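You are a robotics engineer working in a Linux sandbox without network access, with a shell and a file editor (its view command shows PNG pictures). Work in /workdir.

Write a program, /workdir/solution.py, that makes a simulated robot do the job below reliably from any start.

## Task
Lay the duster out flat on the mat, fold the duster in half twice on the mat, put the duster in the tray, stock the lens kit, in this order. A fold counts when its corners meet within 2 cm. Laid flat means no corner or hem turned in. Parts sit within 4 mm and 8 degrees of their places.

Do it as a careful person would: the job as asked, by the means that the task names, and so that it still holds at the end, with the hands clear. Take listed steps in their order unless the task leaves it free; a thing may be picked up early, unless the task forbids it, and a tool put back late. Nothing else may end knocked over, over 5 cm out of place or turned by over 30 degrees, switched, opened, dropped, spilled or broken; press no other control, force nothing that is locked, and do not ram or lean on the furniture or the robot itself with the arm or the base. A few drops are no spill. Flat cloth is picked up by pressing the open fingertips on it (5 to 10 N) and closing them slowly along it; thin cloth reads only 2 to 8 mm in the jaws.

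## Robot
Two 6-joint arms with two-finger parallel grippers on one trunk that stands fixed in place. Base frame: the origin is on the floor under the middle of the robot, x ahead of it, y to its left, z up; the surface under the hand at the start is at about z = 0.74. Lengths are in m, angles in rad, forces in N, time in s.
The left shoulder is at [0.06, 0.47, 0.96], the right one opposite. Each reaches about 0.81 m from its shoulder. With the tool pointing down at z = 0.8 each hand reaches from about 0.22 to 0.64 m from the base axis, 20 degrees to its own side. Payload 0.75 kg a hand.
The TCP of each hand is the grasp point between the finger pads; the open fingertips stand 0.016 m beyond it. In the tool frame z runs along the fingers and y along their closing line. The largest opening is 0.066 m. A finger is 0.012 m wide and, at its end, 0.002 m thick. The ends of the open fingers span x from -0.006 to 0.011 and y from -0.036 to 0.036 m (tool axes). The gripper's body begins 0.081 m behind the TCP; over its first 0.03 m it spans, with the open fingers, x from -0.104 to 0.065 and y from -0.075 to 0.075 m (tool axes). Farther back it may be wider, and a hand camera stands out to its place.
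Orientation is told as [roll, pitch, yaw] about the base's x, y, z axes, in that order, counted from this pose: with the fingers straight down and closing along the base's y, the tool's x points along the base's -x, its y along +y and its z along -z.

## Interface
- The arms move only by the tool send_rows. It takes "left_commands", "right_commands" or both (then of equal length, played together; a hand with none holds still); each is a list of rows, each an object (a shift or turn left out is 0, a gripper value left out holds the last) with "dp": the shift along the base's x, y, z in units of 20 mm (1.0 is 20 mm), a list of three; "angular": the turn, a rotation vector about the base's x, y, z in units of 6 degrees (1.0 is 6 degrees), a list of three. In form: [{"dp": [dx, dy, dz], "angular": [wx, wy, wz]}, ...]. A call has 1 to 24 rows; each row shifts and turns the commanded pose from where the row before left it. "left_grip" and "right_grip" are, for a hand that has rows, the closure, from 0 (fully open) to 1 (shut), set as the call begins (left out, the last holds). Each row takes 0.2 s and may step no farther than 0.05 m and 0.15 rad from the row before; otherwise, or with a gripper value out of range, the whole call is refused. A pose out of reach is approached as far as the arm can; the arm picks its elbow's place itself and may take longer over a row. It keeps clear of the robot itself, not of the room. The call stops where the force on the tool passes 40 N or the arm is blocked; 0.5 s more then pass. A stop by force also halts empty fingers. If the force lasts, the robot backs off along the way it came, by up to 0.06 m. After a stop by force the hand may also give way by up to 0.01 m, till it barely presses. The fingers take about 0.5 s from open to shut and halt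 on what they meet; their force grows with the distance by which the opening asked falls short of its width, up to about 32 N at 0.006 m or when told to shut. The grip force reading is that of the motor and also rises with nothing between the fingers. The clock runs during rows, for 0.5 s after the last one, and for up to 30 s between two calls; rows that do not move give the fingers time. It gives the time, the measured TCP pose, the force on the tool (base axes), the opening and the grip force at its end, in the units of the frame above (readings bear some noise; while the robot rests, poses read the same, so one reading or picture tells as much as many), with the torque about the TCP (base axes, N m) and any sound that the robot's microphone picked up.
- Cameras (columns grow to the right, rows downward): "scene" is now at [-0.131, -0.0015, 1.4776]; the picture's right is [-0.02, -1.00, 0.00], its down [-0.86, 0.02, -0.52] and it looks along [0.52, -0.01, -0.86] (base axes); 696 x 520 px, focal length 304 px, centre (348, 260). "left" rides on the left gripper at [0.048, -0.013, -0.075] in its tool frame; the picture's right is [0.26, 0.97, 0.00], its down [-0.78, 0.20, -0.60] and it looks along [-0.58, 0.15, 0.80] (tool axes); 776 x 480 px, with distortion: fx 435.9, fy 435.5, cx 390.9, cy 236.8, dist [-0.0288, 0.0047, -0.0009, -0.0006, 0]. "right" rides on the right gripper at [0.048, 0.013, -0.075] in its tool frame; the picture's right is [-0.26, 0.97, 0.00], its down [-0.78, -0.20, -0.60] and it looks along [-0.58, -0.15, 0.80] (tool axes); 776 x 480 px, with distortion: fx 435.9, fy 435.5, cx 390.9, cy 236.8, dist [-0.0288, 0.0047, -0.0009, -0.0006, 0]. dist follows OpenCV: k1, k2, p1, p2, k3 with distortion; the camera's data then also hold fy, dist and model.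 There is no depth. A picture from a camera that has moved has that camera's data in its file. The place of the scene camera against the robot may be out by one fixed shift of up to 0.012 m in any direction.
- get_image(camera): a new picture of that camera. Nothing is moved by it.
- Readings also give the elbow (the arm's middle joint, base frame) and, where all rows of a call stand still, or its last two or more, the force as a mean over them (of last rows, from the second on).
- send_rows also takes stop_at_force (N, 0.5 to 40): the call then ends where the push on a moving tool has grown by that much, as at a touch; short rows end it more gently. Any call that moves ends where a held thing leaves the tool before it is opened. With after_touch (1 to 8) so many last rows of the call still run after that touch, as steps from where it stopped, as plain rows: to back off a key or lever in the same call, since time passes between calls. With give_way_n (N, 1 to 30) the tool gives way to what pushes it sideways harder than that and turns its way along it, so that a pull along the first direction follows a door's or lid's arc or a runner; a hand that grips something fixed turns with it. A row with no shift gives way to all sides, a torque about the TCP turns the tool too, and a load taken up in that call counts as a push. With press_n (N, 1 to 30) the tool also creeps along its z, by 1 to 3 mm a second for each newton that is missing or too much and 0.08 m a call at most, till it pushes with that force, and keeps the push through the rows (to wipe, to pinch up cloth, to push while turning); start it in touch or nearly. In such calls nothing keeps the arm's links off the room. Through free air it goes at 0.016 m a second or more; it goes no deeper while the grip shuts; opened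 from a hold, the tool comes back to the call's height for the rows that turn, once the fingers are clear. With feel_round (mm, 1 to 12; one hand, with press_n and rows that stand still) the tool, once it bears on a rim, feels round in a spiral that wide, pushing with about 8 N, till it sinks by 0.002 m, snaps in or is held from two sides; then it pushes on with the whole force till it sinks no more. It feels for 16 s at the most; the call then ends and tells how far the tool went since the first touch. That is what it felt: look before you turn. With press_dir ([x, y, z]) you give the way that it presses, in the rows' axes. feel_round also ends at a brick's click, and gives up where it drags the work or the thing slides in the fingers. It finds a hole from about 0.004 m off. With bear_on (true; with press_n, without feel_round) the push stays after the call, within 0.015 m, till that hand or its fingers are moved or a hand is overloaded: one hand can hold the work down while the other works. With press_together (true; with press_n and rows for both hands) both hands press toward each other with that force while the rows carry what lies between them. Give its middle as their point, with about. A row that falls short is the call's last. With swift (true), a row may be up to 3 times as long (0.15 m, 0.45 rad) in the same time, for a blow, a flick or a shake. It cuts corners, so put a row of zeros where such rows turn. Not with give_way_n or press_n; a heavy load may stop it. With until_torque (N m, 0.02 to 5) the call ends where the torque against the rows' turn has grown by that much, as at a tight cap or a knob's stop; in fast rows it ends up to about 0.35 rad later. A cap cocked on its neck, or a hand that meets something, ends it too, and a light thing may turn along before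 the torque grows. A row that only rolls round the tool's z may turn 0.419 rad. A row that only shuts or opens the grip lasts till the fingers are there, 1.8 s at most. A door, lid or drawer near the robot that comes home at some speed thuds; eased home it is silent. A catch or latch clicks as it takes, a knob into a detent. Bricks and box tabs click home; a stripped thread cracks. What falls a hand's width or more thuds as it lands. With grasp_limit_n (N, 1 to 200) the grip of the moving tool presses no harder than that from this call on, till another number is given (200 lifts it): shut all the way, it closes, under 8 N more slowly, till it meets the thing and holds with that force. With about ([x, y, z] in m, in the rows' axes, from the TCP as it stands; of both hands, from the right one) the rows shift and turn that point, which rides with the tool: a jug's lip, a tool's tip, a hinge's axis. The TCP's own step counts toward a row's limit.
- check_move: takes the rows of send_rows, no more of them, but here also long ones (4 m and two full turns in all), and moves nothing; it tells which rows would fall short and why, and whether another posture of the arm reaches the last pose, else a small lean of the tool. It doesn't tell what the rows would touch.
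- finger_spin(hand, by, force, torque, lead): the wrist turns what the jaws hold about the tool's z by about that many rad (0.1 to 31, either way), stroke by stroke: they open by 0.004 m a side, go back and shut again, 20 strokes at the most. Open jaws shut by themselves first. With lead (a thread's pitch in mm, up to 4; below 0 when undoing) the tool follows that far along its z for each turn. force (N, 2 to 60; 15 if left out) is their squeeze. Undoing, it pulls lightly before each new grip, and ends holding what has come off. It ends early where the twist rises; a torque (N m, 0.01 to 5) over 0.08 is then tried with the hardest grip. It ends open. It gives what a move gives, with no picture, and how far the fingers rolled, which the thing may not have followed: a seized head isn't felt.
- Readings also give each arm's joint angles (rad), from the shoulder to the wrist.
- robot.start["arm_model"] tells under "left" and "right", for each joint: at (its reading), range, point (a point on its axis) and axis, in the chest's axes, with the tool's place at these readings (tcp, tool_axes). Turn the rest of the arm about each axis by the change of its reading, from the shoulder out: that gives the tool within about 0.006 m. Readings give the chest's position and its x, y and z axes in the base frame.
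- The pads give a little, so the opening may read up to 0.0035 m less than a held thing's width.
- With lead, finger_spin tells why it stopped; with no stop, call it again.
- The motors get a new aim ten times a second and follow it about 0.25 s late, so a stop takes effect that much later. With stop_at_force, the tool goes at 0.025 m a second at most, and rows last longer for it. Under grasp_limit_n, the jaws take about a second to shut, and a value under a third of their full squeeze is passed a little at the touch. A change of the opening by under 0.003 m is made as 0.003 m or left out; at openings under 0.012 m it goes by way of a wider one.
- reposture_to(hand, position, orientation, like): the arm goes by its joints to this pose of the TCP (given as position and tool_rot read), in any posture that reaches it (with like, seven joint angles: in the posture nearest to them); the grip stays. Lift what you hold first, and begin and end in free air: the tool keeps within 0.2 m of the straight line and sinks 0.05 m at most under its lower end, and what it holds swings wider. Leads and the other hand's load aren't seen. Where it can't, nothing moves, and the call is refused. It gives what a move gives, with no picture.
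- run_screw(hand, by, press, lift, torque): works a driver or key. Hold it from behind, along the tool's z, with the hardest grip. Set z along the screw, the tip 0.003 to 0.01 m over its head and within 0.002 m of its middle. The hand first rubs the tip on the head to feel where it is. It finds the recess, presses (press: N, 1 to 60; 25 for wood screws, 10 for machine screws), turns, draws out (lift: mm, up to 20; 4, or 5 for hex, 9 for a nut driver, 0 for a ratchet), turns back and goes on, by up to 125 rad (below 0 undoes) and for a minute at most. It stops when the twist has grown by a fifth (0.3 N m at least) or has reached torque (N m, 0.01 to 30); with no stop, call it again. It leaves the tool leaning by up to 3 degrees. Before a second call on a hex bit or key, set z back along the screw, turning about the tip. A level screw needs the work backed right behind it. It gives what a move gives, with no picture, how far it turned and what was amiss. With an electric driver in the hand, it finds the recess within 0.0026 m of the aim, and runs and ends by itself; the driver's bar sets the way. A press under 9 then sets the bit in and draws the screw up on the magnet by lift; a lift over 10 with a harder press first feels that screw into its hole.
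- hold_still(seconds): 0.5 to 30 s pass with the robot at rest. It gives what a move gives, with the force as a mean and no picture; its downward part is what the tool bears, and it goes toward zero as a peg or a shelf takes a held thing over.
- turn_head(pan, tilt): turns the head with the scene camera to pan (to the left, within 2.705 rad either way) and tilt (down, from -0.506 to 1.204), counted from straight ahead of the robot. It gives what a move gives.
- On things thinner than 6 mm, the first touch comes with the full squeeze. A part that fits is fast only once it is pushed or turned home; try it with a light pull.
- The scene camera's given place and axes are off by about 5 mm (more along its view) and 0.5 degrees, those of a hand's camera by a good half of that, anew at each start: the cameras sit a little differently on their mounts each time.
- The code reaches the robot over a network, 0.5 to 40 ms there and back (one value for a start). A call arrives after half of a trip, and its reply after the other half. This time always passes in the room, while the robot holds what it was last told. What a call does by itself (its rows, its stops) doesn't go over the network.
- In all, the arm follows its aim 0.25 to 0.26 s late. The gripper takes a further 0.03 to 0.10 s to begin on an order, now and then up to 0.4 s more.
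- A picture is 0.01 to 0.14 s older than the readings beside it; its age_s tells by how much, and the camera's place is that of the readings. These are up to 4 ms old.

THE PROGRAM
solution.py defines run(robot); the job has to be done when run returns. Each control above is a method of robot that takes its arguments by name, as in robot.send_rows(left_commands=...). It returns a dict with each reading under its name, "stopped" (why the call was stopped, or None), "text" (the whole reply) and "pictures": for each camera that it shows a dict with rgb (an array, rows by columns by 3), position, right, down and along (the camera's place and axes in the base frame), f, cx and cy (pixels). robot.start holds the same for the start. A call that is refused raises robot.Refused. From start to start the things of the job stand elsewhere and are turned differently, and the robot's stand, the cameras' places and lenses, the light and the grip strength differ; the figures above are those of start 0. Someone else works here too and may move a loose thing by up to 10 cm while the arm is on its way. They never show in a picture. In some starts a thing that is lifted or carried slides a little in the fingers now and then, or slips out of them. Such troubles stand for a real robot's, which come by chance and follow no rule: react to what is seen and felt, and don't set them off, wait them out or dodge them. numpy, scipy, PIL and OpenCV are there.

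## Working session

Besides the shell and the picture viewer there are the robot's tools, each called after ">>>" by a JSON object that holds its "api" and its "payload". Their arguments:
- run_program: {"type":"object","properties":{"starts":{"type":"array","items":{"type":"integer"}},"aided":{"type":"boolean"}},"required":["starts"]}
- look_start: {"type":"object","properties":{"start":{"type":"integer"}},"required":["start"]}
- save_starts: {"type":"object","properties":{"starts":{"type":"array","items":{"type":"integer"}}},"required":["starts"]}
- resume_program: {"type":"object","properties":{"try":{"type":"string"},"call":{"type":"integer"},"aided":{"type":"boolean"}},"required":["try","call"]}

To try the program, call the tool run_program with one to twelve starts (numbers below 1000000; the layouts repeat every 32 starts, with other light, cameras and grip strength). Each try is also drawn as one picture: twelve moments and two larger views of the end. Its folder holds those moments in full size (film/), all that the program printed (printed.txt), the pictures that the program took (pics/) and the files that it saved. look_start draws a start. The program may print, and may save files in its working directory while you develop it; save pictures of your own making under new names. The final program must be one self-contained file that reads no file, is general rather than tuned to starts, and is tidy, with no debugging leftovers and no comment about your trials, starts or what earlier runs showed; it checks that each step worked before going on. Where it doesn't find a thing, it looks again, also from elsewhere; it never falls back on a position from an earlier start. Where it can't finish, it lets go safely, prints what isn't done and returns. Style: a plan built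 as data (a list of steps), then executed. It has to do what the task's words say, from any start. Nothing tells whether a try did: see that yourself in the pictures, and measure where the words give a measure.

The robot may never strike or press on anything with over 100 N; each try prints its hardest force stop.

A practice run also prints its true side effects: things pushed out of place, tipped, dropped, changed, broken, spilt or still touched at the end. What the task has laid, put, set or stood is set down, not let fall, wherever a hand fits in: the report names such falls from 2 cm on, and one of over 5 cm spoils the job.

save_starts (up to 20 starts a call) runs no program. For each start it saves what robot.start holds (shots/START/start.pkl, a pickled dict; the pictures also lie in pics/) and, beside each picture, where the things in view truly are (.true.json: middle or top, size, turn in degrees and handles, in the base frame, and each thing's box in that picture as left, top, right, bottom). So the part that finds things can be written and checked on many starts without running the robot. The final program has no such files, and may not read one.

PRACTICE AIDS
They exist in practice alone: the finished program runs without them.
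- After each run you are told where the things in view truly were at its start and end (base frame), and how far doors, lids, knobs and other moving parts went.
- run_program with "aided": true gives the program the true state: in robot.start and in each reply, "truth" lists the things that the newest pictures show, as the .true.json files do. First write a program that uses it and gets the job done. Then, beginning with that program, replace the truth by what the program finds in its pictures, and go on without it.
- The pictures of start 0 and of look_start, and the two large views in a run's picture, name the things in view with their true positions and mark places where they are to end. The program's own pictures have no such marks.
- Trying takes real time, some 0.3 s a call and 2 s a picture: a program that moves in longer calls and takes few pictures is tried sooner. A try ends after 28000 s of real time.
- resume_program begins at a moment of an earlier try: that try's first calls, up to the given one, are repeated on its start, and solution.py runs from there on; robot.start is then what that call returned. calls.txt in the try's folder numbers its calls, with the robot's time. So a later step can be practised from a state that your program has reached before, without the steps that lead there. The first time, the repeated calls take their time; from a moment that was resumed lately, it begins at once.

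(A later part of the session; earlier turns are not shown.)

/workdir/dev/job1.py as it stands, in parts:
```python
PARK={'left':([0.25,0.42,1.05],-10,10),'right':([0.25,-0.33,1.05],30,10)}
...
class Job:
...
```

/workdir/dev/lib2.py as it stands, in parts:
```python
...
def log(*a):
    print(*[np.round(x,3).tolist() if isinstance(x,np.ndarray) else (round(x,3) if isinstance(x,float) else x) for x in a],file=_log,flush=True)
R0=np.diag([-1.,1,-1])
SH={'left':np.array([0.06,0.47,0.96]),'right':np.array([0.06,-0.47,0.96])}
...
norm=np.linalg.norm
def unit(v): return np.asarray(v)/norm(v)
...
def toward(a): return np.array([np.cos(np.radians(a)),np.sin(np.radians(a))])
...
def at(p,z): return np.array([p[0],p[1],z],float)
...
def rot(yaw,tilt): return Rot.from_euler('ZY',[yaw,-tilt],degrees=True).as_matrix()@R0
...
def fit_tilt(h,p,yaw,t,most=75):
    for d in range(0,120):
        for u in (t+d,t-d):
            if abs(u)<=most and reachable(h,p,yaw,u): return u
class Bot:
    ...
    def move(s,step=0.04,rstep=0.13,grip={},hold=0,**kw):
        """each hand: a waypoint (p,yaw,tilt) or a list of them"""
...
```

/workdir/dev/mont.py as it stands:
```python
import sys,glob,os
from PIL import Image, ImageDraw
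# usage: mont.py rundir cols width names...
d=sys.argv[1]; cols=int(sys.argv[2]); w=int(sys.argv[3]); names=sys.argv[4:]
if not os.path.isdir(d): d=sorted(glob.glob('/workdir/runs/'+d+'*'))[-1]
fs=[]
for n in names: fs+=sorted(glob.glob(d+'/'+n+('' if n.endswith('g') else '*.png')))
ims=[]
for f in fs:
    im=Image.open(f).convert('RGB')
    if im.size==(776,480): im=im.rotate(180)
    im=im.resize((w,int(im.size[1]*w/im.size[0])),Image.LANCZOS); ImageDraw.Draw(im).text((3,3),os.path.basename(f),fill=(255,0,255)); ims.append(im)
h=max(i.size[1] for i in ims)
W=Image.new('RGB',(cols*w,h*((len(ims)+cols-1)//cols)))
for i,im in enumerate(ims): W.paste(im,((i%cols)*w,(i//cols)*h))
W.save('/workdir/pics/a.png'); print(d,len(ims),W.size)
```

>>> {"api": "resume_program", "payload": {"try": "010_start0", "call": 60, "aided": true}}

```text
start 0: the program ran to its end; ended at 190 s after 95 calls; force stops 0; side effects: none; picture: runs/011_start0/film.png
truly, at the start (base frame, m): duster middle [0.465, 0.035, 0.756], its own corners [[0.46, 0.122, 0.741], [0.512, 0.048, 0.754], [0.449, -0.105, 0.743], [0.418, 0.025, 0.745]], 19% lying open; mat top [0.463, 0.089, 0.741], turned -90.0 degrees; tray top [0.403, -0.236, 0.744], turned -90.0 degrees; lens spray bottle middle [0.498, -0.416, 0.788], turned -163.0 degrees; lens brush middle [0.546, -0.381, 0.79], turned -57.0 degrees; air blower middle [0.737, -0.421, 0.79], turned 53.0 degrees; swab tube middle [0.309, -0.417, 0.78], turned 154.0 degrees; tray middle [0.435, -0.236, 0.752], turned -90.0 degrees
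truly, at the end (base frame, m): duster middle [0.413, 0.073, 0.747], its own corners [[0.301, 0.228, 0.741], [0.267, -0.056, 0.749], [0.573, -0.052, 0.743], [0.485, 0.215, 0.758]], 71% lying open; mat top [0.463, 0.089, 0.741], turned -90.0 degrees; tray top [0.403, -0.236, 0.744], turned -90.0 degrees; lens brush middle [0.546, -0.381, 0.79], turned -57.0 degrees; air blower middle [0.737, -0.421, 0.79], turned 53.0 degrees; swab tube middle [0.309, -0.417, 0.78], turned 154.0 degrees; thumb nut middle [0.348, 0.434, 0.747], turned -90.0 degrees; tray middle [0.435, -0.236, 0.752], turned -90.0 degrees; thumb nut middle [0.383, 0.499, 0.747], turned -90.0 degrees; screw terminal middle [0.323, 0.584, 0.756], turned -90.0 degrees; thumb nut middle [0.423, 0.434, 0.747], turned -90.0 degrees; screw terminal middle [0.323, 0.616, 0.756], turned -90.0 degrees; clamp bar middle [0.538, 0.439, 0.744], turned 0.0 degrees; supply module middle [0.473, 0.544, 0.761], turned -95.0 degrees; leaflet middle [0.808, -0.137, 0.873], turned -86.0 degrees
```

```bash
cd /workdir; python3 dev/mont.py 011_start0 6 320 't?[abc].png'; grep -v duster runs/011_start0/log.txt | cut -c1-400 | head -110
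```

```text
/workdir/runs/011_start0 24 (1920, 788)
=== test 0 left (0.32, 0.175) 0 0 0.035 press_fast
move left t 76.4 p [0.314, 0.183, 0.78] [0.0, 0.0] err [-6.0, 8.0, -2.0] rerr [1.0, 0.1, 0.6] F [-1.8, 0.8, 0.7] w 0.035 0.1
  settle left [-0.6, 0.0, -1.1] [0.1, -0.1, 0.3]
still left t 78.9 p [0.32, 0.174, 0.759] [0.0, 0.0] err [-6.0, 7.0, -13.0] rerr [0.9, -0.1, 0.7] F [-5.0, 6.2, 14.7] w 0.034 0.1
time: 78.9
left_position: [0.3198, 0.174, 0.7591]
left_tool_rot: [-0.002, -0.004, 0.002]
left_contact_force: [-5.0, 6.2, 14.7]
left_mean force: [-3.15, 3.44, 6.77]
left_wrist_torque: [-0.05, 0.21, -0.08]
left_width: 0.0343
left_grip_force: 0.1
left_joint angles: [0.852, 0.525, 0.0, 1.925, -0.002, 0.691, 0.853]
left_elbow: [0.1931, 0.318, 1.1901]
right_position: [0.2476, -0.3302, 1.0431]
right_tool_rot: [0.017, -0.176, 0.543]
right_contact_force: [1.3, 1.2, 1.6]
right_mean force: [1.42, 0.92, 0.75]
right_wrist_torque: [0.03, -0.02, 0.05]
right_width: 0.066
right_grip_force: 0.0
right_joint angles: [0.639, -0.532, 0.0, 2.133, 0.0, 1.363, 0.094]
right_elbow: [-0.0212, -0.5299, 1.249]
left joints allow a turn about the tool's z of: [3.84, -2.094]
chest position: [-0.0002, 0.0, 0.9601]
chest axes: [[1.0, 0.0, 0.0002], [0.0, 1.0, 0.0], [-0.0002, 0.0, 1.0]]
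head pan, tilt: [0.22, 0.901]
still left t 80.8 p [0.322, 0.172, 0.759] [0.0, 0.0] err [-4.0, 4.0, -13.0] rerr [0.6, -0.2, 0.6] F [-1.8, 3.4, 10.0] w 0.007 29.1
time: 80.8
left_position: [0.3217, 0.1715, 0.7592]
left_tool_rot: [-0.007, -0.005, 0.0]
left_contact_force: [-1.8, 3.4, 10.0]
left_mean force: [-2.31, 2.3, 8.79]
left_wrist_torque: [0.1, 0.19, -0.02]
left_width: 0.0071
left_grip_force: 29.1
left_joint angles: [0.85, 0.527, 0.0, 1.918, 0.003, 0.688, 0.848]
left_elbow: [0.1941, 0.318, 1.1892]
right_position: [0.2475, -0.3304, 1.043]
right_tool_rot: [0.017, -0.176, 0.543]
right_contact_force: [1.3, 0.3, 1.8]
right_mean force: [1.26, 1.01, 0.61]
right_wrist_torque: [0.02, -0.01, 0.01]
right_width: 0.066
right_grip_force: 0.1
right_joint angles: [0.639, -0.532, 0.0, 2.135, 0.0, 1.363, 0.094]
right_elbow: [-0.0212, -0.5299, 1.249]
left joints allow a turn about the tool's z of: [3.84, -2.094]
chest position: [-0.0001, 0.0, 0.9601]
chest axes: [[1.0, 0.0, 0.0002], [0.0, 1.0, 0.0], [-0.0002, 0.0, 1.0]]
head pan, tilt: [0.22, 0.901]
still left t 82.0 p [0.318, 0.176, 0.795] [0.0, 0.0] err [-8.0, 9.0, -28.0] rerr [1.8, 1.1, 0.8] F [-0.1, 0.1, -1.9] w 0.002 11.4
move left t 83.2 p [0.325, 0.169, 0.766] [0.0, 0.0] err [5.0, -6.0, 11.0] rerr [-1.4, -1.1, 0.1] F [1.4, 0.0, 2.0] w 0.002 12.5
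still left t 84.5 p [0.325, 0.169, 0.765] [0.0, 0.0] err [5.0, -6.0, 11.0] rerr [-1.4, -1.3, 0.1] F [-0.2, -0.2, 0.2] w 0.035 0.0
move left t 85.7 p [0.32, 0.176, 0.806] [0.0, 0.0] err [-0.0, 1.0, 0.0] rerr [-0.2, -0.3, 0.1] F [-1.0, 0.3, -1.4] w 0.035 0.0
=== test 1 left (0.38, 0.175) 0 0 0.035 press_slow
move left t 87.0 p [0.38, 0.172, 0.792] [0.0, 0.0] err [0.0, -3.0, 11.0] rerr [-1.0, -0.9, 0.1] F [-1.6, 0.8, 0.8] w 0.035 0.0
  settle left [-2.0, -0.9, -0.4] [-0.1, 0.2, 0.0]
  settle left [0.5, -0.1, -1.3] [-0.2, 0.2, 0.0]
still left t 90.2 p [0.381, 0.175, 0.759] [0.0, 0.0] err [-1.0, -4.0, -2.0] rerr [-1.3, -0.6, -0.2] F [-6.2, 4.9, 15.1] w 0.034 0.1
still left t 94.6 p [0.383, 0.172, 0.759] [0.0, 0.0] err [1.0, -7.0, -1.0] rerr [-1.4, -1.0, -0.3] F [-1.8, 2.0, 9.8] w 0.002 13.8
still left t 95.7 p [0.379, 0.177, 0.794] [0.0, 0.0] err [-3.0, -2.0, -16.0] rerr [-0.3, 0.2, -0.3] F [-0.2, -0.3, -2.7] w 0.002 13.2
move left t 96.8 p [0.387, 0.17, 0.771] [0.0, 0.0] err [7.0, -5.0, 17.0] rerr [-1.3, -1.4, -0.3] F [-0.5, -0.5, 3.9] w 0.002 13.0
still left t 99.0 p [0.387, 0.17, 0.771] [0.0, 0.0] err [7.0, -5.0, 17.0] rerr [-1.2, -1.5, -0.2] F [-0.3, -0.2, -1.0] w 0.035 0.0
move left t 100.1 p [0.381, 0.176, 0.805] [0.0, 0.0] err [1.0, 1.0, -1.0] rerr [0.2, -0.1, 0.2] F [0.5, 0.7, -1.3] w 0.035 0.1
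=== test 2 left (0.44, 0.175) 0 0 0.035 pos_fast
move left t 101.5 p [0.441, 0.174, 0.789] [0.0, 0.0] err [1.0, -2.0, 8.0] rerr [-0.5, -0.7, 0.2] F [-2.4, 1.7, 0.6] w 0.035 0.1
  settle left [0.3, -0.7, -0.2] [0.0, -0.1, 0.1]
still left t 103.3 p [0.442, 0.173, 0.759] [0.0, 0.0] err [3.0, -4.0, 21.0] rerr [-0.8, -1.1, 0.2] F [-8.8, 6.8, 18.6] w 0.035 0.1
still left t 109.3 p [0.445, 0.172, 0.759] [0.0, 0.0] err [6.0, -4.0, 21.0] rerr [-1.3, -1.5, 0.2] F [-7.3, 5.7, 18.8] w 0.008 5.1
still left t 110.4 p [0.439, 0.178, 0.783] [0.0, 0.0] err [0.0, 1.0, -5.0] rerr [0.1, 0.2, 0.2] F [0.7, -0.6, -2.0] w 0.002 22.6
move left t 111.4 p [0.447, 0.171, 0.77] [0.0, 0.0] err [7.0, -4.0, 16.0] rerr [-1.2, -1.4, 0.1] F [-0.1, -0.3, 1.3] w 0.002 22.7
still left t 112.7 p [0.447, 0.171, 0.769] [0.0, 0.0] err [7.0, -4.0, 15.0] rerr [-1.2, -1.5, 0.1] F [0.0, 0.2, 0.9] w 0.035 0.1
move left t 113.8 p [0.442, 0.176, 0.808] [0.0, 0.0] err [2.0, 1.0, 1.0] rerr [0.0, 0.0, 0.1] F [0.5, -0.2, -1.4] w 0.035 0.2
=== test 3 left (0.34, 0.19) -90 0 0.035 press_slow
move left t 117.4 p [0.349, 0.187, 0.8] [-90.0, 0.0] err [9.0, -3.0, 19.0] rerr [-1.4, 2.0, 0.5] F [0.3, -0.9, 1.0] w 0.035 0.1
  settle left [-2.0, -1.3, 0.6] [-0.3, 0.4, -0.5]
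  settle left [0.3, -0.3, -0.9] [-0.2, -0.5, 0.1]
still left t 120.5 p [0.34, 0.19, 0.759] [-90.0, 0.0] err [7.0, -5.0, 8.0] rerr [-1.9, 1.8, -0.1] F [-2.7, 4.6, 17.3] w 0.035 0.8
still left t 124.5 p [0.338, 0.189, 0.759] [-90.0, 0.0] err [4.0, -6.0, 7.0] rerr [-1.7, 2.1, -0.2] F [-3.4, 2.4, 10.2] w 0.002 7.4
still left t 125.6 p [0.334, 0.194, 0.794] [-90.0, 0.0] err [0.0, -1.0, -7.0] rerr [-0.5, 3.1, -0.4] F [-0.6, -0.6, -1.8] w 0.002 6.8
move left t 126.7 p [0.343, 0.186, 0.767] [-90.0, 0.0] err [3.0, -4.0, 13.0] rerr [-1.2, -1.1, 0.3] F [-0.9, -0.8, 0.9] w 0.002 6.7
still left t 128.1 p [0.343, 0.186, 0.765] [-90.0, 0.0] err [3.0, -4.0, 11.0] rerr [-1.0, -1.1, 0.2] F [-1.0, 1.2, 1.6] w 0.035 0.1
move left t 129.2 p [0.34, 0.19, 0.806] [-90.0, 0.0] err [0.0, -0.0, 0.0] rerr [0.0, -0.1, 0.3] F [-0.3, 0.6, -1.9] w 0.035 0.0
=== test 4 left (0.42, 0.19) -90 0 0.035 press_fast
move left t 130.8 p [0.421, 0.187, 0.79] [-90.0, 0.0] err [1.0, -3.0, 9.0] rerr [-0.8, -0.9, 0.3] F [-0.7, 0.8, 1.2] w 0.035 0.1
  settle left [-1.5, -0.1, -2.0] [-0.1, 0.5, 0.2]
  settle left [0.3, 0.8, -2.0] [0.1, -0.0, -0.2]
  settle left [0.2, 0.8, -1.3] [0.3, 0.2, -0.2]
still left t 134.7 p [0.422, 0.19, 0.758] [-90.0, 0.0] err [1.0, -3.0, -7.0] rerr [-0.8, -0.6, 0.1] F [-4.2, 3.6, 7.5] w 0.035 0.1
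still left t 136.3 p [0.426, 0.19, 0.759] [-90.0, 0.0] err [6.0, -3.0, -7.0] rerr [-1.2, -1.0, 0.5] F [-3.2, 2.4, 9.5] w 0.0 24.8
still left t 137.4 p [0.421, 0.194, 0.791] [-90.0, 0.0] err [0.0, 2.0, -24.0] rerr [-0.1, 0.3, 0.6] F [0.7, -0.7, -1.2] w 0.0 25.4
move left t 138.6 p [0.426, 0.187, 0.768] [-90.0, 0.0] err [6.0, -3.0, 14.0] rerr [-0.9, -1.3, -0.1] F [-0.3, 0.1, 0.6] w 0.0 25.1
still left t 139.9 p [0.426, 0.186, 0.768] [-90.0, 0.0] err [6.0, -4.0, 14.0] rerr [-0.8, -1.1, -0.0] F [0.0, 0.1, 0.9] w 0.035 0.1
move left t 141.0 p [0.42, 0.189, 0.805] [-90.0, 0.0] err [1.0, -1.0, -1.0] rerr [0.3, 0.2, -0.0] F [1.1, 0.3, -1.2] w 0.035 0.0
=== test 5 left (0.38, 0.195) 0 0 0.035 press_slow
move left t 144.6 p [0.387, 0.19, 0.797] [0.0, 0.0] err [7.0, -5.0, 16.0] rerr [2.0, -0.9, -0.1] F [0.2, 0.2, 0.8] w 0.035 0.0
  settle left [-2.6, -2.7, -0.1] [0.3, -0.4, -0.3]
  settle left [-0.5, 0.2, -0.9] [0.0, -0.1, 0.1]
still left t 147.8 p [0.38, 0.195, 0.76] [0.0, 0.0] err [4.0, -7.0, 4.0] rerr [2.1, -1.4, -0.6] F [-5.0, 3.6, 16.0] w 0.035 0.0
still left t 152.0 p [0.38, 0.194, 0.758] [0.0, 0.0] err [4.0, -8.0, 3.0] rerr [1.9, -1.1, -0.6] F [-0.4, -1.8, 7.3] w 0.0 0.5
still left t 153.1 p [0.375, 0.199, 0.796] [0.0, 0.0] err [-1.0, -3.0, -9.0] rerr [2.9, 0.1, -0.4] F [1.0, -0.3, -1.5] w 0.0 0.0
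move left t 154.2 p [0.382, 0.195, 0.765] [0.0, 0.0] err [2.0, -0.0, 11.0] rerr [-0.5, -0.5, -0.0] F [-2.0, 0.5, 1.8] w 0.0 0.0
still left t 155.6 p [0.382, 0.195, 0.764] [0.0, 0.0] err [3.0, 0.0, 10.0] rerr [-0.4, -0.7, -0.0] F [-0.7, 1.3, 0.2] w 0.035 0.0
move left t 156.7 p [0.38, 0.198, 0.804] [0.0, 0.0] err [-1.0, 3.0, -3.0] rerr [0.5, 0.4, 0.1] F [-0.7, 0.1, -1.6] w 0.035 0.2
move left t 159.0 p [0.257, 0.416, 1.056] [-10.0, 10.0] err [7.0, -4.0, 6.0] rerr [-0.9, 0.1, 0.0] F [-0.4, 0.0, -1.6] w 0.035 0.1
=== test 6 right (0.33, 0.07) 60 15 0.035 press_slow
move right t 162.4 p [0.326, 0.054, 0.774] [60.0, 15.0] err [-2.0, -12.0, -7.0] rerr [-1.3, 0.7, -1.0] F [-2.3, -4.2, 0.5] w 0.035 0.2
  settle right [-0.029, 1.086, -0.955] [0.2, 0.0, -0.0]
still right t 164.8 p [0.329, 0.07, 0.762] [60.0, 15.0] err [-1.0, -9.0, -15.0] rerr [-0.8, 0.5, -0.7] F [-3.6, -8.3, 9.5] w 0.035 0.0
```

View /workdir/pics/a.png

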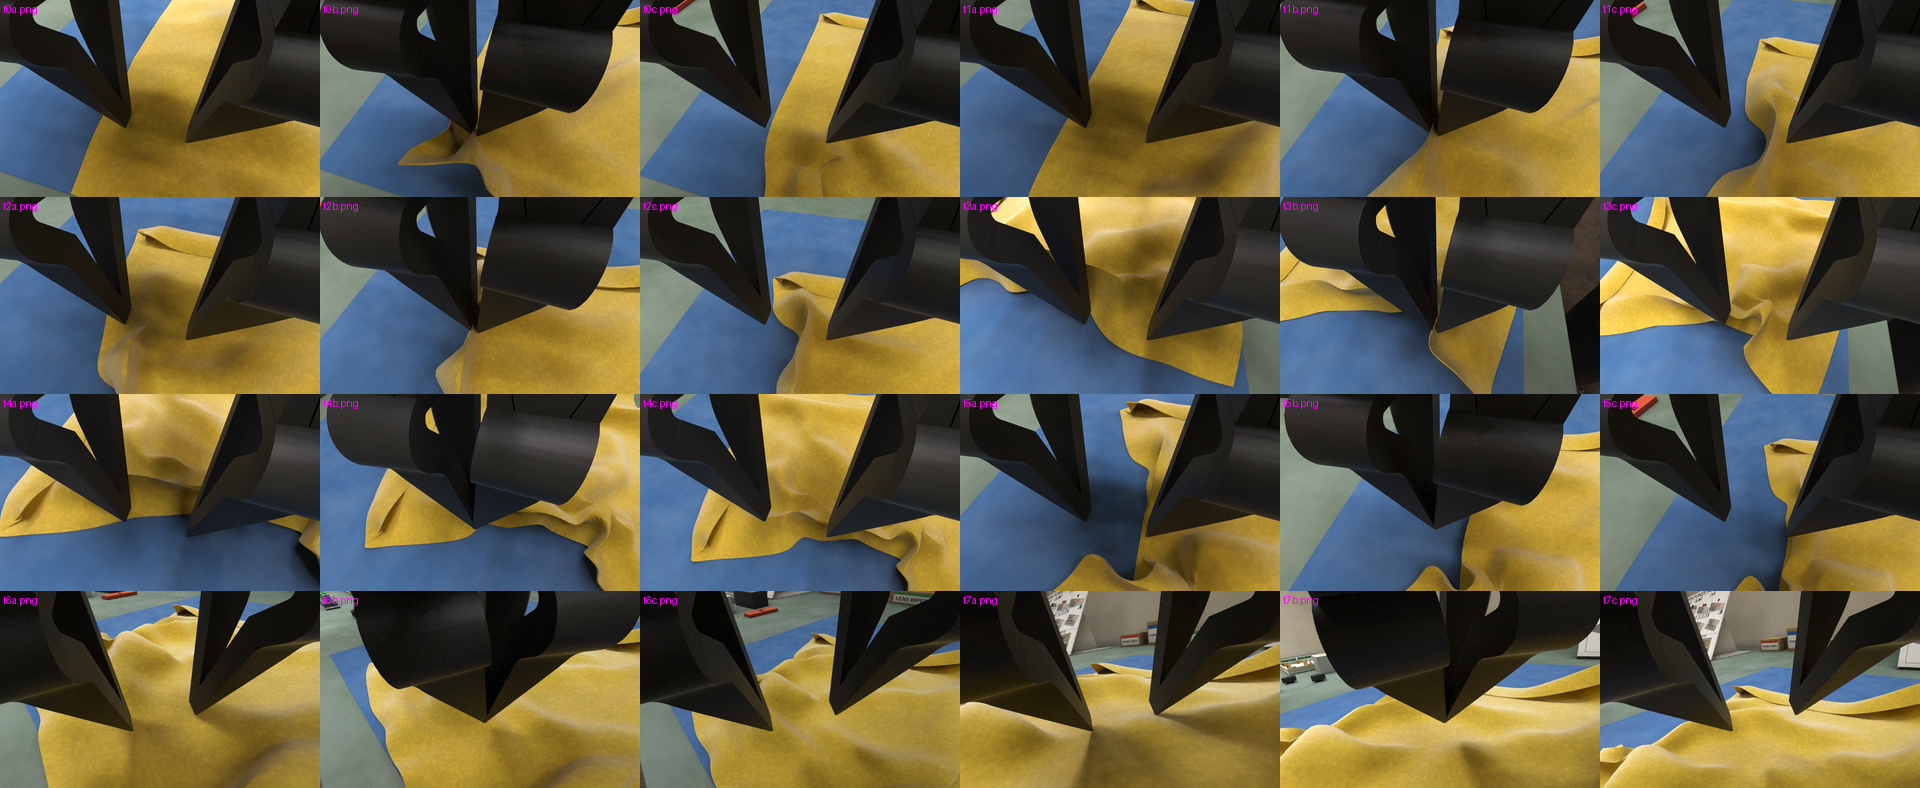

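```bash
cd /workdir; python3 dev/mont.py 011_start0 3 640 't0a.png' 't6a.png' 't7a.png' 't0b.png' 't6b.png' 't7b.png'; grep -v duster runs/011_start0/log.txt | cut -c1-400 | sed -n '108,$p'
```

```text
/workdir/runs/011_start0 6 (1920, 790)
move right t 162.4 p [0.326, 0.054, 0.774] [60.0, 15.0] err [-2.0, -12.0, -7.0] rerr [-1.3, 0.7, -1.0] F [-2.3, -4.2, 0.5] w 0.035 0.2
  settle right [-0.029, 1.086, -0.955] [0.2, 0.0, -0.0]
still right t 164.8 p [0.329, 0.07, 0.762] [60.0, 15.0] err [-1.0, -9.0, -15.0] rerr [-0.8, 0.5, -0.7] F [-3.6, -8.3, 9.5] w 0.035 0.0
still right t 169.2 p [0.322, 0.077, 0.761] [60.0, 15.0] err [-8.0, -2.0, -16.0] rerr [-0.1, 0.3, -0.1] F [-4.6, -6.3, 10.7] w 0.0 12.8
still right t 170.3 p [0.323, 0.067, 0.782] [60.0, 15.0] err [-7.0, -12.0, -45.0] rerr [-2.6, 1.5, -0.5] F [-0.1, 0.3, -1.0] w 0.0 12.0
move right t 171.3 p [0.33, 0.075, 0.776] [60.0, 15.0] err [2.0, 9.0, 23.0] rerr [1.9, -1.1, 0.4] F [0.2, 1.2, 1.8] w 0.0 13.2
still right t 172.7 p [0.331, 0.074, 0.775] [60.0, 15.0] err [3.0, 8.0, 21.0] rerr [2.1, -1.0, 0.2] F [0.8, 0.2, 1.1] w 0.035 0.0
move right t 173.8 p [0.328, 0.068, 0.806] [60.0, 15.0] err [-0.0, 1.0, 0.0] rerr [0.0, -0.0, 0.2] F [-0.8, -0.5, -2.0] w 0.035 0.1
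=== test 7 right (0.42, 0.09) 55 35 0.035 press_slow
move right t 175.5 p [0.418, 0.09, 0.802] [55.0, 35.0] err [3.0, 7.0, 24.0] rerr [1.7, -1.4, 0.1] F [-0.3, -0.7, 0.2] w 0.035 0.0
  settle right [-0.436, 1.518, 1.394] [0.3, -0.1, 0.2]
  settle right [-0.136, 0.618, -0.106] [0.2, -0.2, 0.1]
still right t 178.7 p [0.415, 0.084, 0.762] [55.0, 35.0] err [3.0, 10.0, 19.0] rerr [2.6, -1.8, 0.2] F [-5.7, -8.7, 11.2] w 0.035 0.0
still right t 185.7 p [0.408, 0.09, 0.762] [55.0, 35.0] err [-4.0, 17.0, 18.0] rerr [3.1, -1.6, 0.8] F [-3.9, -1.8, 9.2] w 0.0 1.8
still right t 186.8 p [0.412, 0.079, 0.783] [55.0, 35.0] err [-1.0, 5.0, -10.0] rerr [0.9, -0.5, -0.0] F [2.9, 4.8, -2.1] w 0.0 0.1
move right t 187.9 p [0.414, 0.083, 0.765] [55.0, 35.0] err [-1.0, 1.0, 14.0] rerr [0.2, -0.6, 0.5] F [-2.0, -3.3, 1.8] w 0.0 0.1
still right t 189.2 p [0.414, 0.084, 0.765] [55.0, 35.0] err [-1.0, 1.0, 14.0] rerr [0.4, -0.4, 0.3] F [-2.4, -4.9, 2.4] w 0.035 0.1
move right t 190.3 p [0.413, 0.08, 0.798] [55.0, 35.0] err [-1.0, -2.0, -6.0] rerr [-0.9, 0.6, 0.1] F [-0.8, 0.6, -2.4] w 0.035 0.1
```

View /workdir/pics/a.png

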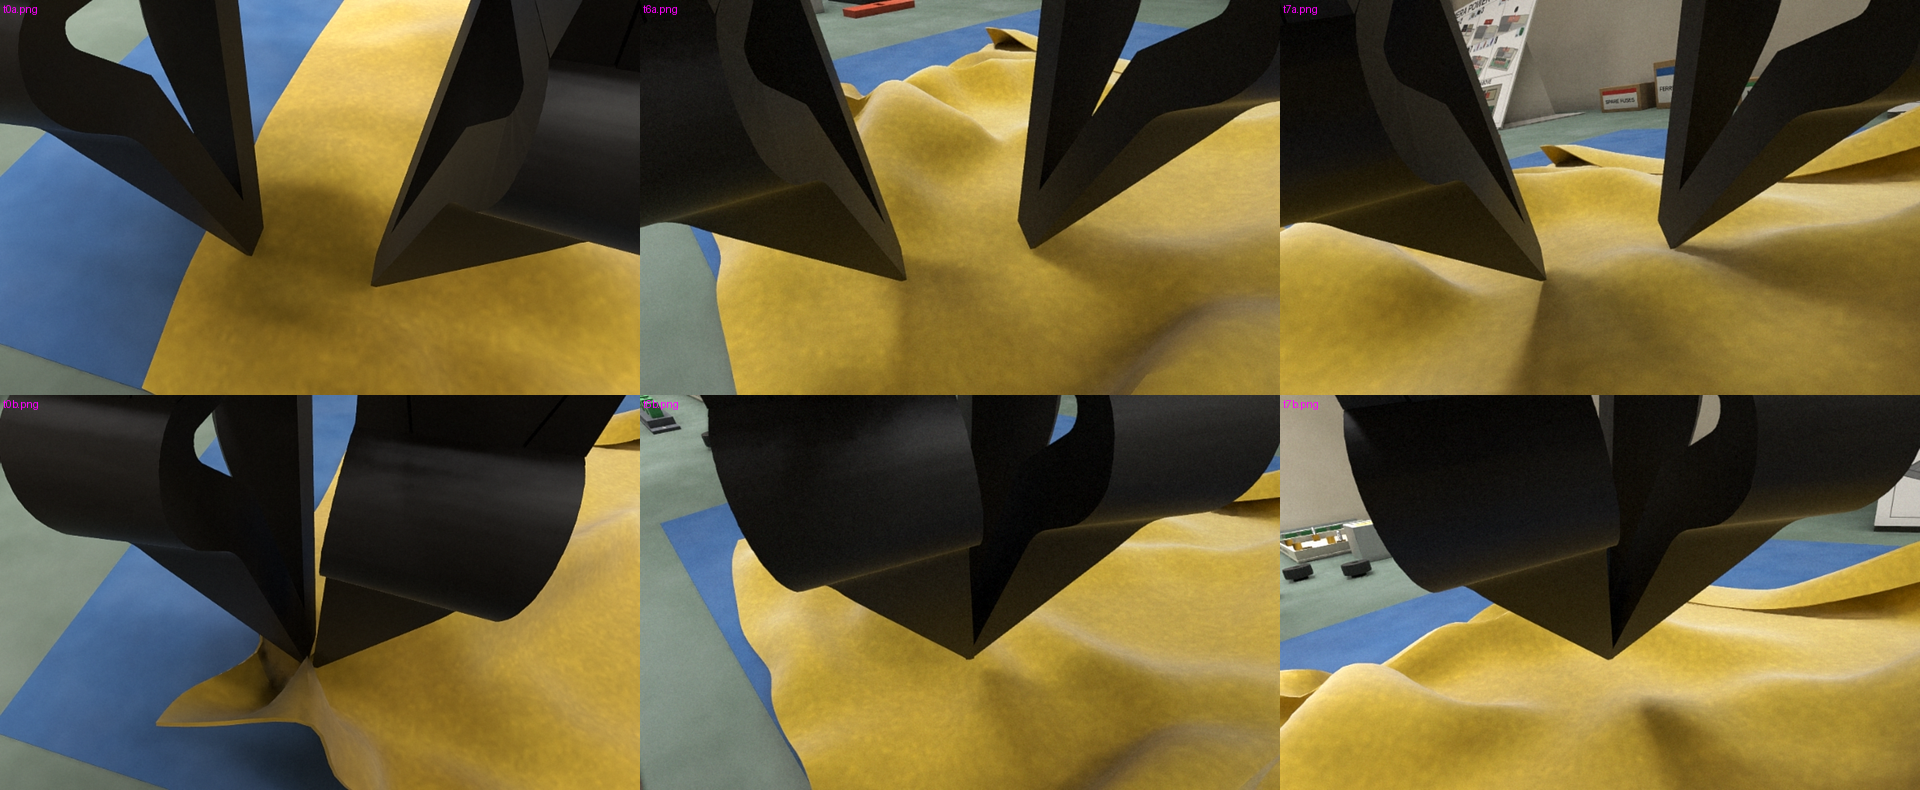

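```bash
cd /workdir; cat > dev/e7.py <<'E'
def rot3(yaw,tilt,roll=0): return Rot.from_euler('ZXY',[yaw,roll,-tilt],degrees=True).as_matrix()@R0
def settle(b,goal,tol=0.0015,n=3):
    for i in range(n):
        rows={}; worst=0
        for h,(p,R) in goal.items():
            e=np.asarray(p)-b.p(h); w=Rot.from_matrix(R@b.R(h).T)
            worst=max(worst,norm(e),0.15*w.magnitude())
            rows[h]=(e,w)
        if worst<tol: break
        a={}; N=max(int(np.ceil(max(w.magnitude()/0.14,norm(e)/0.04))) for e,w in rows.values())
        for h,(e,w) in rows.items():
            a[h+'_commands']=[{'dp':list(e/0.02/N),'angular':list(np.degrees(w.as_rotvec())/6/N)}]*N
            b.cp[h]=b.cp[h]+e; b.cR[h]=w.as_matrix()@b.cR[h]
        b.last=b.r.send_rows(**a)
def still(b,hs,n,grip=None,d=(0,0,0),**kw):
    a={h+'_commands':[{'dp':list(np.array(d)/0.02/n)}]*n for h in hs}
    for h in hs: b.cp[h]=b.cp[h]+d
    if grip is not None: a.update({h+'_grip':grip for h in hs})
    b.last=b.r.send_rows(**a,**kw)
    return b.last
D=[]
def snap(b,h,tag):
    o=b.r.get_image(camera=h); D.append(dict(tag=tag,h=h,c=o['pictures'][h],truth=o.get('truth'),last={k:v for k,v in b.last.items() if k not in('pictures','truth')}))
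def run(robot):
    j=Job(robot); b=j.b; m=j.mat
    mt=[t for t in robot.start['truth'] if t['name']=='mat']
    if mt: m=np.array(mt[0]['top'][:2])
    x=m[0]-0.15
    for h,spots in (('left',[((x,m[1]+0.14),-90,0),((x,m[1]+0.14),0,0),((x+0.3,m[1]+0.14),-30,25)]),('right',[((x,m[1]-0.13),90,10),((x,m[1]-0.13),60,30),((x,m[1]-0.13),10,20)])):
        for p,yaw,tilt in spots:
            tilt=fit_tilt(h,at(np.array(p)+0.01*unit(p-SH[h][:2]),0.745),yaw,tilt)
            if tilt is None or tilt>45: continue
            tcp=lambda z: at(p,z)-0.016*rot(yaw,tilt)[:,2]
            b.move(**{h:[(at(b.cp[h],max(b.cp[h][2],0.88)),),(tcp(0.86),yaw,tilt)]},grip={h:0}); snap(b,h,'hi')
            b.move(**{h:(tcp(0.775),yaw,tilt)})
            out=[]
            for roll in (-6,6,0):
                settle(b,{h:(tcp(0.758),rot3(yaw,tilt,roll))})
                z0=b.p(h)[2]; f0=np.array(b.last[h+'_wrist_torque'])
                still(b,[h],3,d=(0,0,-0.026)); L=b.last; R=b.R(h)
                tip=b.p(h)+0.016*R[:,2]; ax=at(toward(yaw),0)
                log('touch',h,np.array(p),yaw,tilt,roll,'read roll',round(np.degrees(np.arcsin(R[2,1])),2),'tipz',round((tip[2]-0.741)*1000,1),'F',L[h+'_contact_force'],'tq',round(float(np.array(L[h+'_wrist_torque'])@ax),2),round(float(f0@ax),2),L['stopped'])
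                out.append((np.degrees(np.arcsin(R[2,1])),tip[2]))
                if roll==0: snap(b,h,'touch')
                still(b,[h],2,d=(0,0,0.035))
            (r1,z1),(r2,z2),_=out
            log('LEVEL',h,yaw,tilt,'level at read roll',round((r1+r2)/2+np.degrees((z1-z2)/0.068),2),'z0',round(((z1+z2)/2-0.034*np.radians(r2-r1)/2-0.741)*1000,1))
            b.ts[h]=np.array([yaw,tilt],float)
        for yaw,tilt,dx,dy,z in ([(-60,0,-0.05,0.05,1.05),(-20,10,-0.08,0.05,1.05),(-100,0,0,0.05,1.05)] if h=='left' else [(60,20,-0.12,-0.22,1.05),(90,15,-0.1,-0.25,1.05),(30,10,-0.15,-0.25,1.05)]):
            b.move(**{h:[(at(b.cp[h],max(b.cp[h][2],0.9)),),(at(m+[dx,dy],z),yaw,tilt)]}); snap(b,h,'mat')
        if h=='right':
            tr=m+[-0.028,-0.325]
            for yaw,tilt,p,z in [(0,0,tr+[0.06,0],0.90),(30,20,tr+[0.06,0],0.87),(0,35,tr+[0.04,0],0.87),(0,20,np.array([0.40,-0.35]),0.98)]:
                b.move(right=(at(p,z),yaw,tilt)); snap(b,h,'kit')
        b.move(**{h:PARK[h]})
    pickle.dump(D,open('D.pkl','wb'))
def run(robot,run=run):
    try: run(robot)
    except Exception:
        import traceback; log(traceback.format_exc()); print('EXC'); pickle.dump(D,open('D.pkl','wb'))
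E
cat dev/lib2.py dev/vis1.py dev/job1.py dev/e7.py > solution.py
```

```text
(no output)
```

>>> {"api": "run_program", "payload": {"starts": [0,1,2,12], "aided": true}}

```text
start 0: the program ran to its end; ended at 61 s after 61 calls; force stops 1, the hardest at 45 N; side effects: none; picture: runs/012_start0/film.png
truly, at the start (base frame, m): duster middle [0.465, 0.035, 0.756], its own corners [[0.46, 0.122, 0.741], [0.512, 0.048, 0.754], [0.449, -0.105, 0.743], [0.418, 0.025, 0.745]], 19% lying open; mat top [0.463, 0.089, 0.741], turned -90.0 degrees; tray top [0.403, -0.236, 0.744], turned -90.0 degrees; lens spray bottle middle [0.498, -0.416, 0.788], turned -163.0 degrees; lens brush middle [0.546, -0.381, 0.79], turned -57.0 degrees; air blower middle [0.737, -0.421, 0.79], turned 53.0 degrees; swab tube middle [0.309, -0.417, 0.78], turned 154.0 degrees; tray middle [0.435, -0.236, 0.752], turned -90.0 degrees
truly, at the end (base frame, m): duster middle [0.465, 0.035, 0.756], its own corners [[0.46, 0.122, 0.741], [0.512, 0.048, 0.754], [0.449, -0.105, 0.743], [0.418, 0.025, 0.745]], 19% lying open; mat top [0.463, 0.089, 0.741], turned -90.0 degrees; tray top [0.403, -0.236, 0.744], turned -90.0 degrees; lens spray bottle middle [0.498, -0.416, 0.788], turned -163.0 degrees; lens brush middle [0.546, -0.381, 0.79], turned -57.0 degrees; air blower middle [0.737, -0.421, 0.79], turned 53.0 degrees; swab tube middle [0.309, -0.417, 0.78], turned 154.0 degrees; tray middle [0.435, -0.236, 0.752], turned -90.0 degrees; thumb nut middle [0.423, 0.434, 0.747], turned -90.0 degrees
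EXC

start 1: the program ran to its end; ended at 129 s after 133 calls; force stops 3, the hardest at 47 N; side effects: none; picture: runs/012_start1/film.png
truly, at the start (base frame, m): duster middle [0.448, 0.166, 0.763], its own corners [[0.369, 0.222, 0.741], [0.459, 0.182, 0.742], [0.532, 0.06, 0.741], [0.54, 0.192, 0.742]], 20% lying open; mat top [0.463, 0.189, 0.741], turned -90.0 degrees; tray top [0.403, -0.136, 0.744], turned -90.0 degrees; lens spray bottle middle [0.439, -0.324, 0.788], turned 95.0 degrees; lens brush middle [0.584, -0.278, 0.79], turned -62.0 degrees; air blower middle [0.647, -0.208, 0.79], turned 89.0 degrees; swab tube middle [0.651, -0.292, 0.78], turned 47.0 degrees; tray middle [0.435, -0.136, 0.752], turned -90.0 degrees
truly, at the end (base frame, m): duster middle [0.448, 0.166, 0.763], its own corners [[0.369, 0.222, 0.741], [0.459, 0.182, 0.742], [0.532, 0.06, 0.741], [0.54, 0.192, 0.742]], 20% lying open; mat top [0.463, 0.189, 0.741], turned -90.0 degrees; tray top [0.403, -0.136, 0.744], turned -90.0 degrees; lens spray bottle middle [0.439, -0.324, 0.788], turned 95.0 degrees; lens brush middle [0.584, -0.278, 0.79], turned -62.0 degrees; air blower middle [0.647, -0.208, 0.79], turned 89.0 degrees; swab tube middle [0.651, -0.292, 0.78], turned 47.0 degrees; thumb nut middle [0.348, 0.534, 0.747], turned -90.0 degrees; thumb nut middle [0.423, 0.534, 0.747], turned -90.0 degrees; thumb nut middle [0.383, 0.599, 0.747], turned -90.0 degrees; tray middle [0.435, -0.136, 0.752], turned -90.0 degrees; screw terminal middle [0.323, 0.684, 0.756], turned -90.0 degrees

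start 2: the program ran to its end; ended at 130 s after 133 calls; force stops 0; side effects: none; picture: runs/012_start2/film.png
truly, at the start (base frame, m): duster middle [0.551, 0.108, 0.761], its own corners [[0.515, 0.182, 0.741], [0.577, 0.123, 0.75], [0.607, -0.019, 0.741], [0.642, 0.106, 0.741]], 22% lying open; mat top [0.513, 0.089, 0.741], turned -90.0 degrees; tray top [0.453, -0.236, 0.744], turned -90.0 degrees; lens spray bottle middle [0.444, -0.391, 0.788], turned 132.0 degrees; lens brush middle [0.662, -0.441, 0.79], turned -110.0 degrees; air blower middle [0.713, -0.398, 0.79], turned -99.0 degrees; swab tube middle [0.37, -0.423, 0.78], turned 1.0 degrees; tray middle [0.485, -0.236, 0.752], turned -90.0 degrees
truly, at the end (base frame, m): duster middle [0.551, 0.108, 0.761], its own corners [[0.515, 0.182, 0.741], [0.577, 0.123, 0.75], [0.607, -0.019, 0.741], [0.642, 0.106, 0.741]], 22% lying open; mat top [0.513, 0.089, 0.741], turned -90.0 degrees; tray top [0.453, -0.236, 0.744], turned -90.0 degrees; lens spray bottle middle [0.444, -0.391, 0.788], turned 132.0 degrees; lens brush middle [0.662, -0.441, 0.79], turned -110.0 degrees; air blower middle [0.713, -0.398, 0.79], turned -99.0 degrees; swab tube middle [0.37, -0.423, 0.78], turned 1.0 degrees; thumb nut middle [0.398, 0.434, 0.747], turned -90.0 degrees; screw terminal middle [0.373, 0.584, 0.756], turned -90.0 degrees; thumb nut middle [0.433, 0.499, 0.747], turned -90.0 degrees; screw terminal middle [0.373, 0.616, 0.756], turned -90.0 degrees; thumb nut middle [0.473, 0.434, 0.747], turned -90.0 degrees; tray middle [0.485, -0.236, 0.752], turned -90.0 degrees; supply module middle [0.523, 0.544, 0.761], turned -95.0 degrees

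start 12: the program ran to its end; ended at 129 s after 134 calls; force stops 1, the hardest at 44 N; side effects: none; picture: runs/012_start12/film.png
truly, at the start (base frame, m): duster middle [0.391, 0.083, 0.762], its own corners [[0.373, 0.175, 0.741], [0.422, 0.103, 0.742], [0.36, -0.069, 0.741], [0.452, 0.092, 0.741]], 22% lying open; mat top [0.463, 0.139, 0.741], turned -90.0 degrees; tray top [0.403, -0.186, 0.744], turned -90.0 degrees; lens spray bottle middle [0.618, -0.238, 0.788], turned -127.0 degrees; lens brush middle [0.716, -0.339, 0.79], turned -85.0 degrees; air blower middle [0.48, -0.356, 0.79], turned 139.0 degrees; swab tube middle [0.376, -0.4, 0.78], turned -12.0 degrees; tray middle [0.435, -0.186, 0.752], turned -90.0 degrees
truly, at the end (base frame, m): duster middle [0.391, 0.083, 0.762], its own corners [[0.373, 0.175, 0.741], [0.422, 0.103, 0.742], [0.36, -0.069, 0.741], [0.452, 0.092, 0.741]], 22% lying open; mat top [0.463, 0.139, 0.741], turned -90.0 degrees; tray top [0.403, -0.186, 0.744], turned -90.0 degrees; lens spray bottle middle [0.618, -0.238, 0.788], turned -127.0 degrees; lens brush middle [0.716, -0.339, 0.79], turned -85.0 degrees; air blower middle [0.48, -0.356, 0.79], turned 139.0 degrees; swab tube middle [0.376, -0.4, 0.78], turned -12.0 degrees; thumb nut middle [0.348, 0.484, 0.747], turned -90.0 degrees; thumb nut middle [0.423, 0.484, 0.747], turned -90.0 degrees; thumb nut middle [0.383, 0.549, 0.747], turned -90.0 degrees; screw terminal middle [0.323, 0.634, 0.756], turned -90.0 degrees; tray middle [0.435, -0.186, 0.752], turned -90.0 degrees; screw terminal middle [0.323, 0.666, 0.756], turned -90.0 degrees; supply module middle [0.473, 0.594, 0.761], turned -95.0 degrees; clamp bar middle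 [0.538, 0.489, 0.744], turned 0.0 degrees
```

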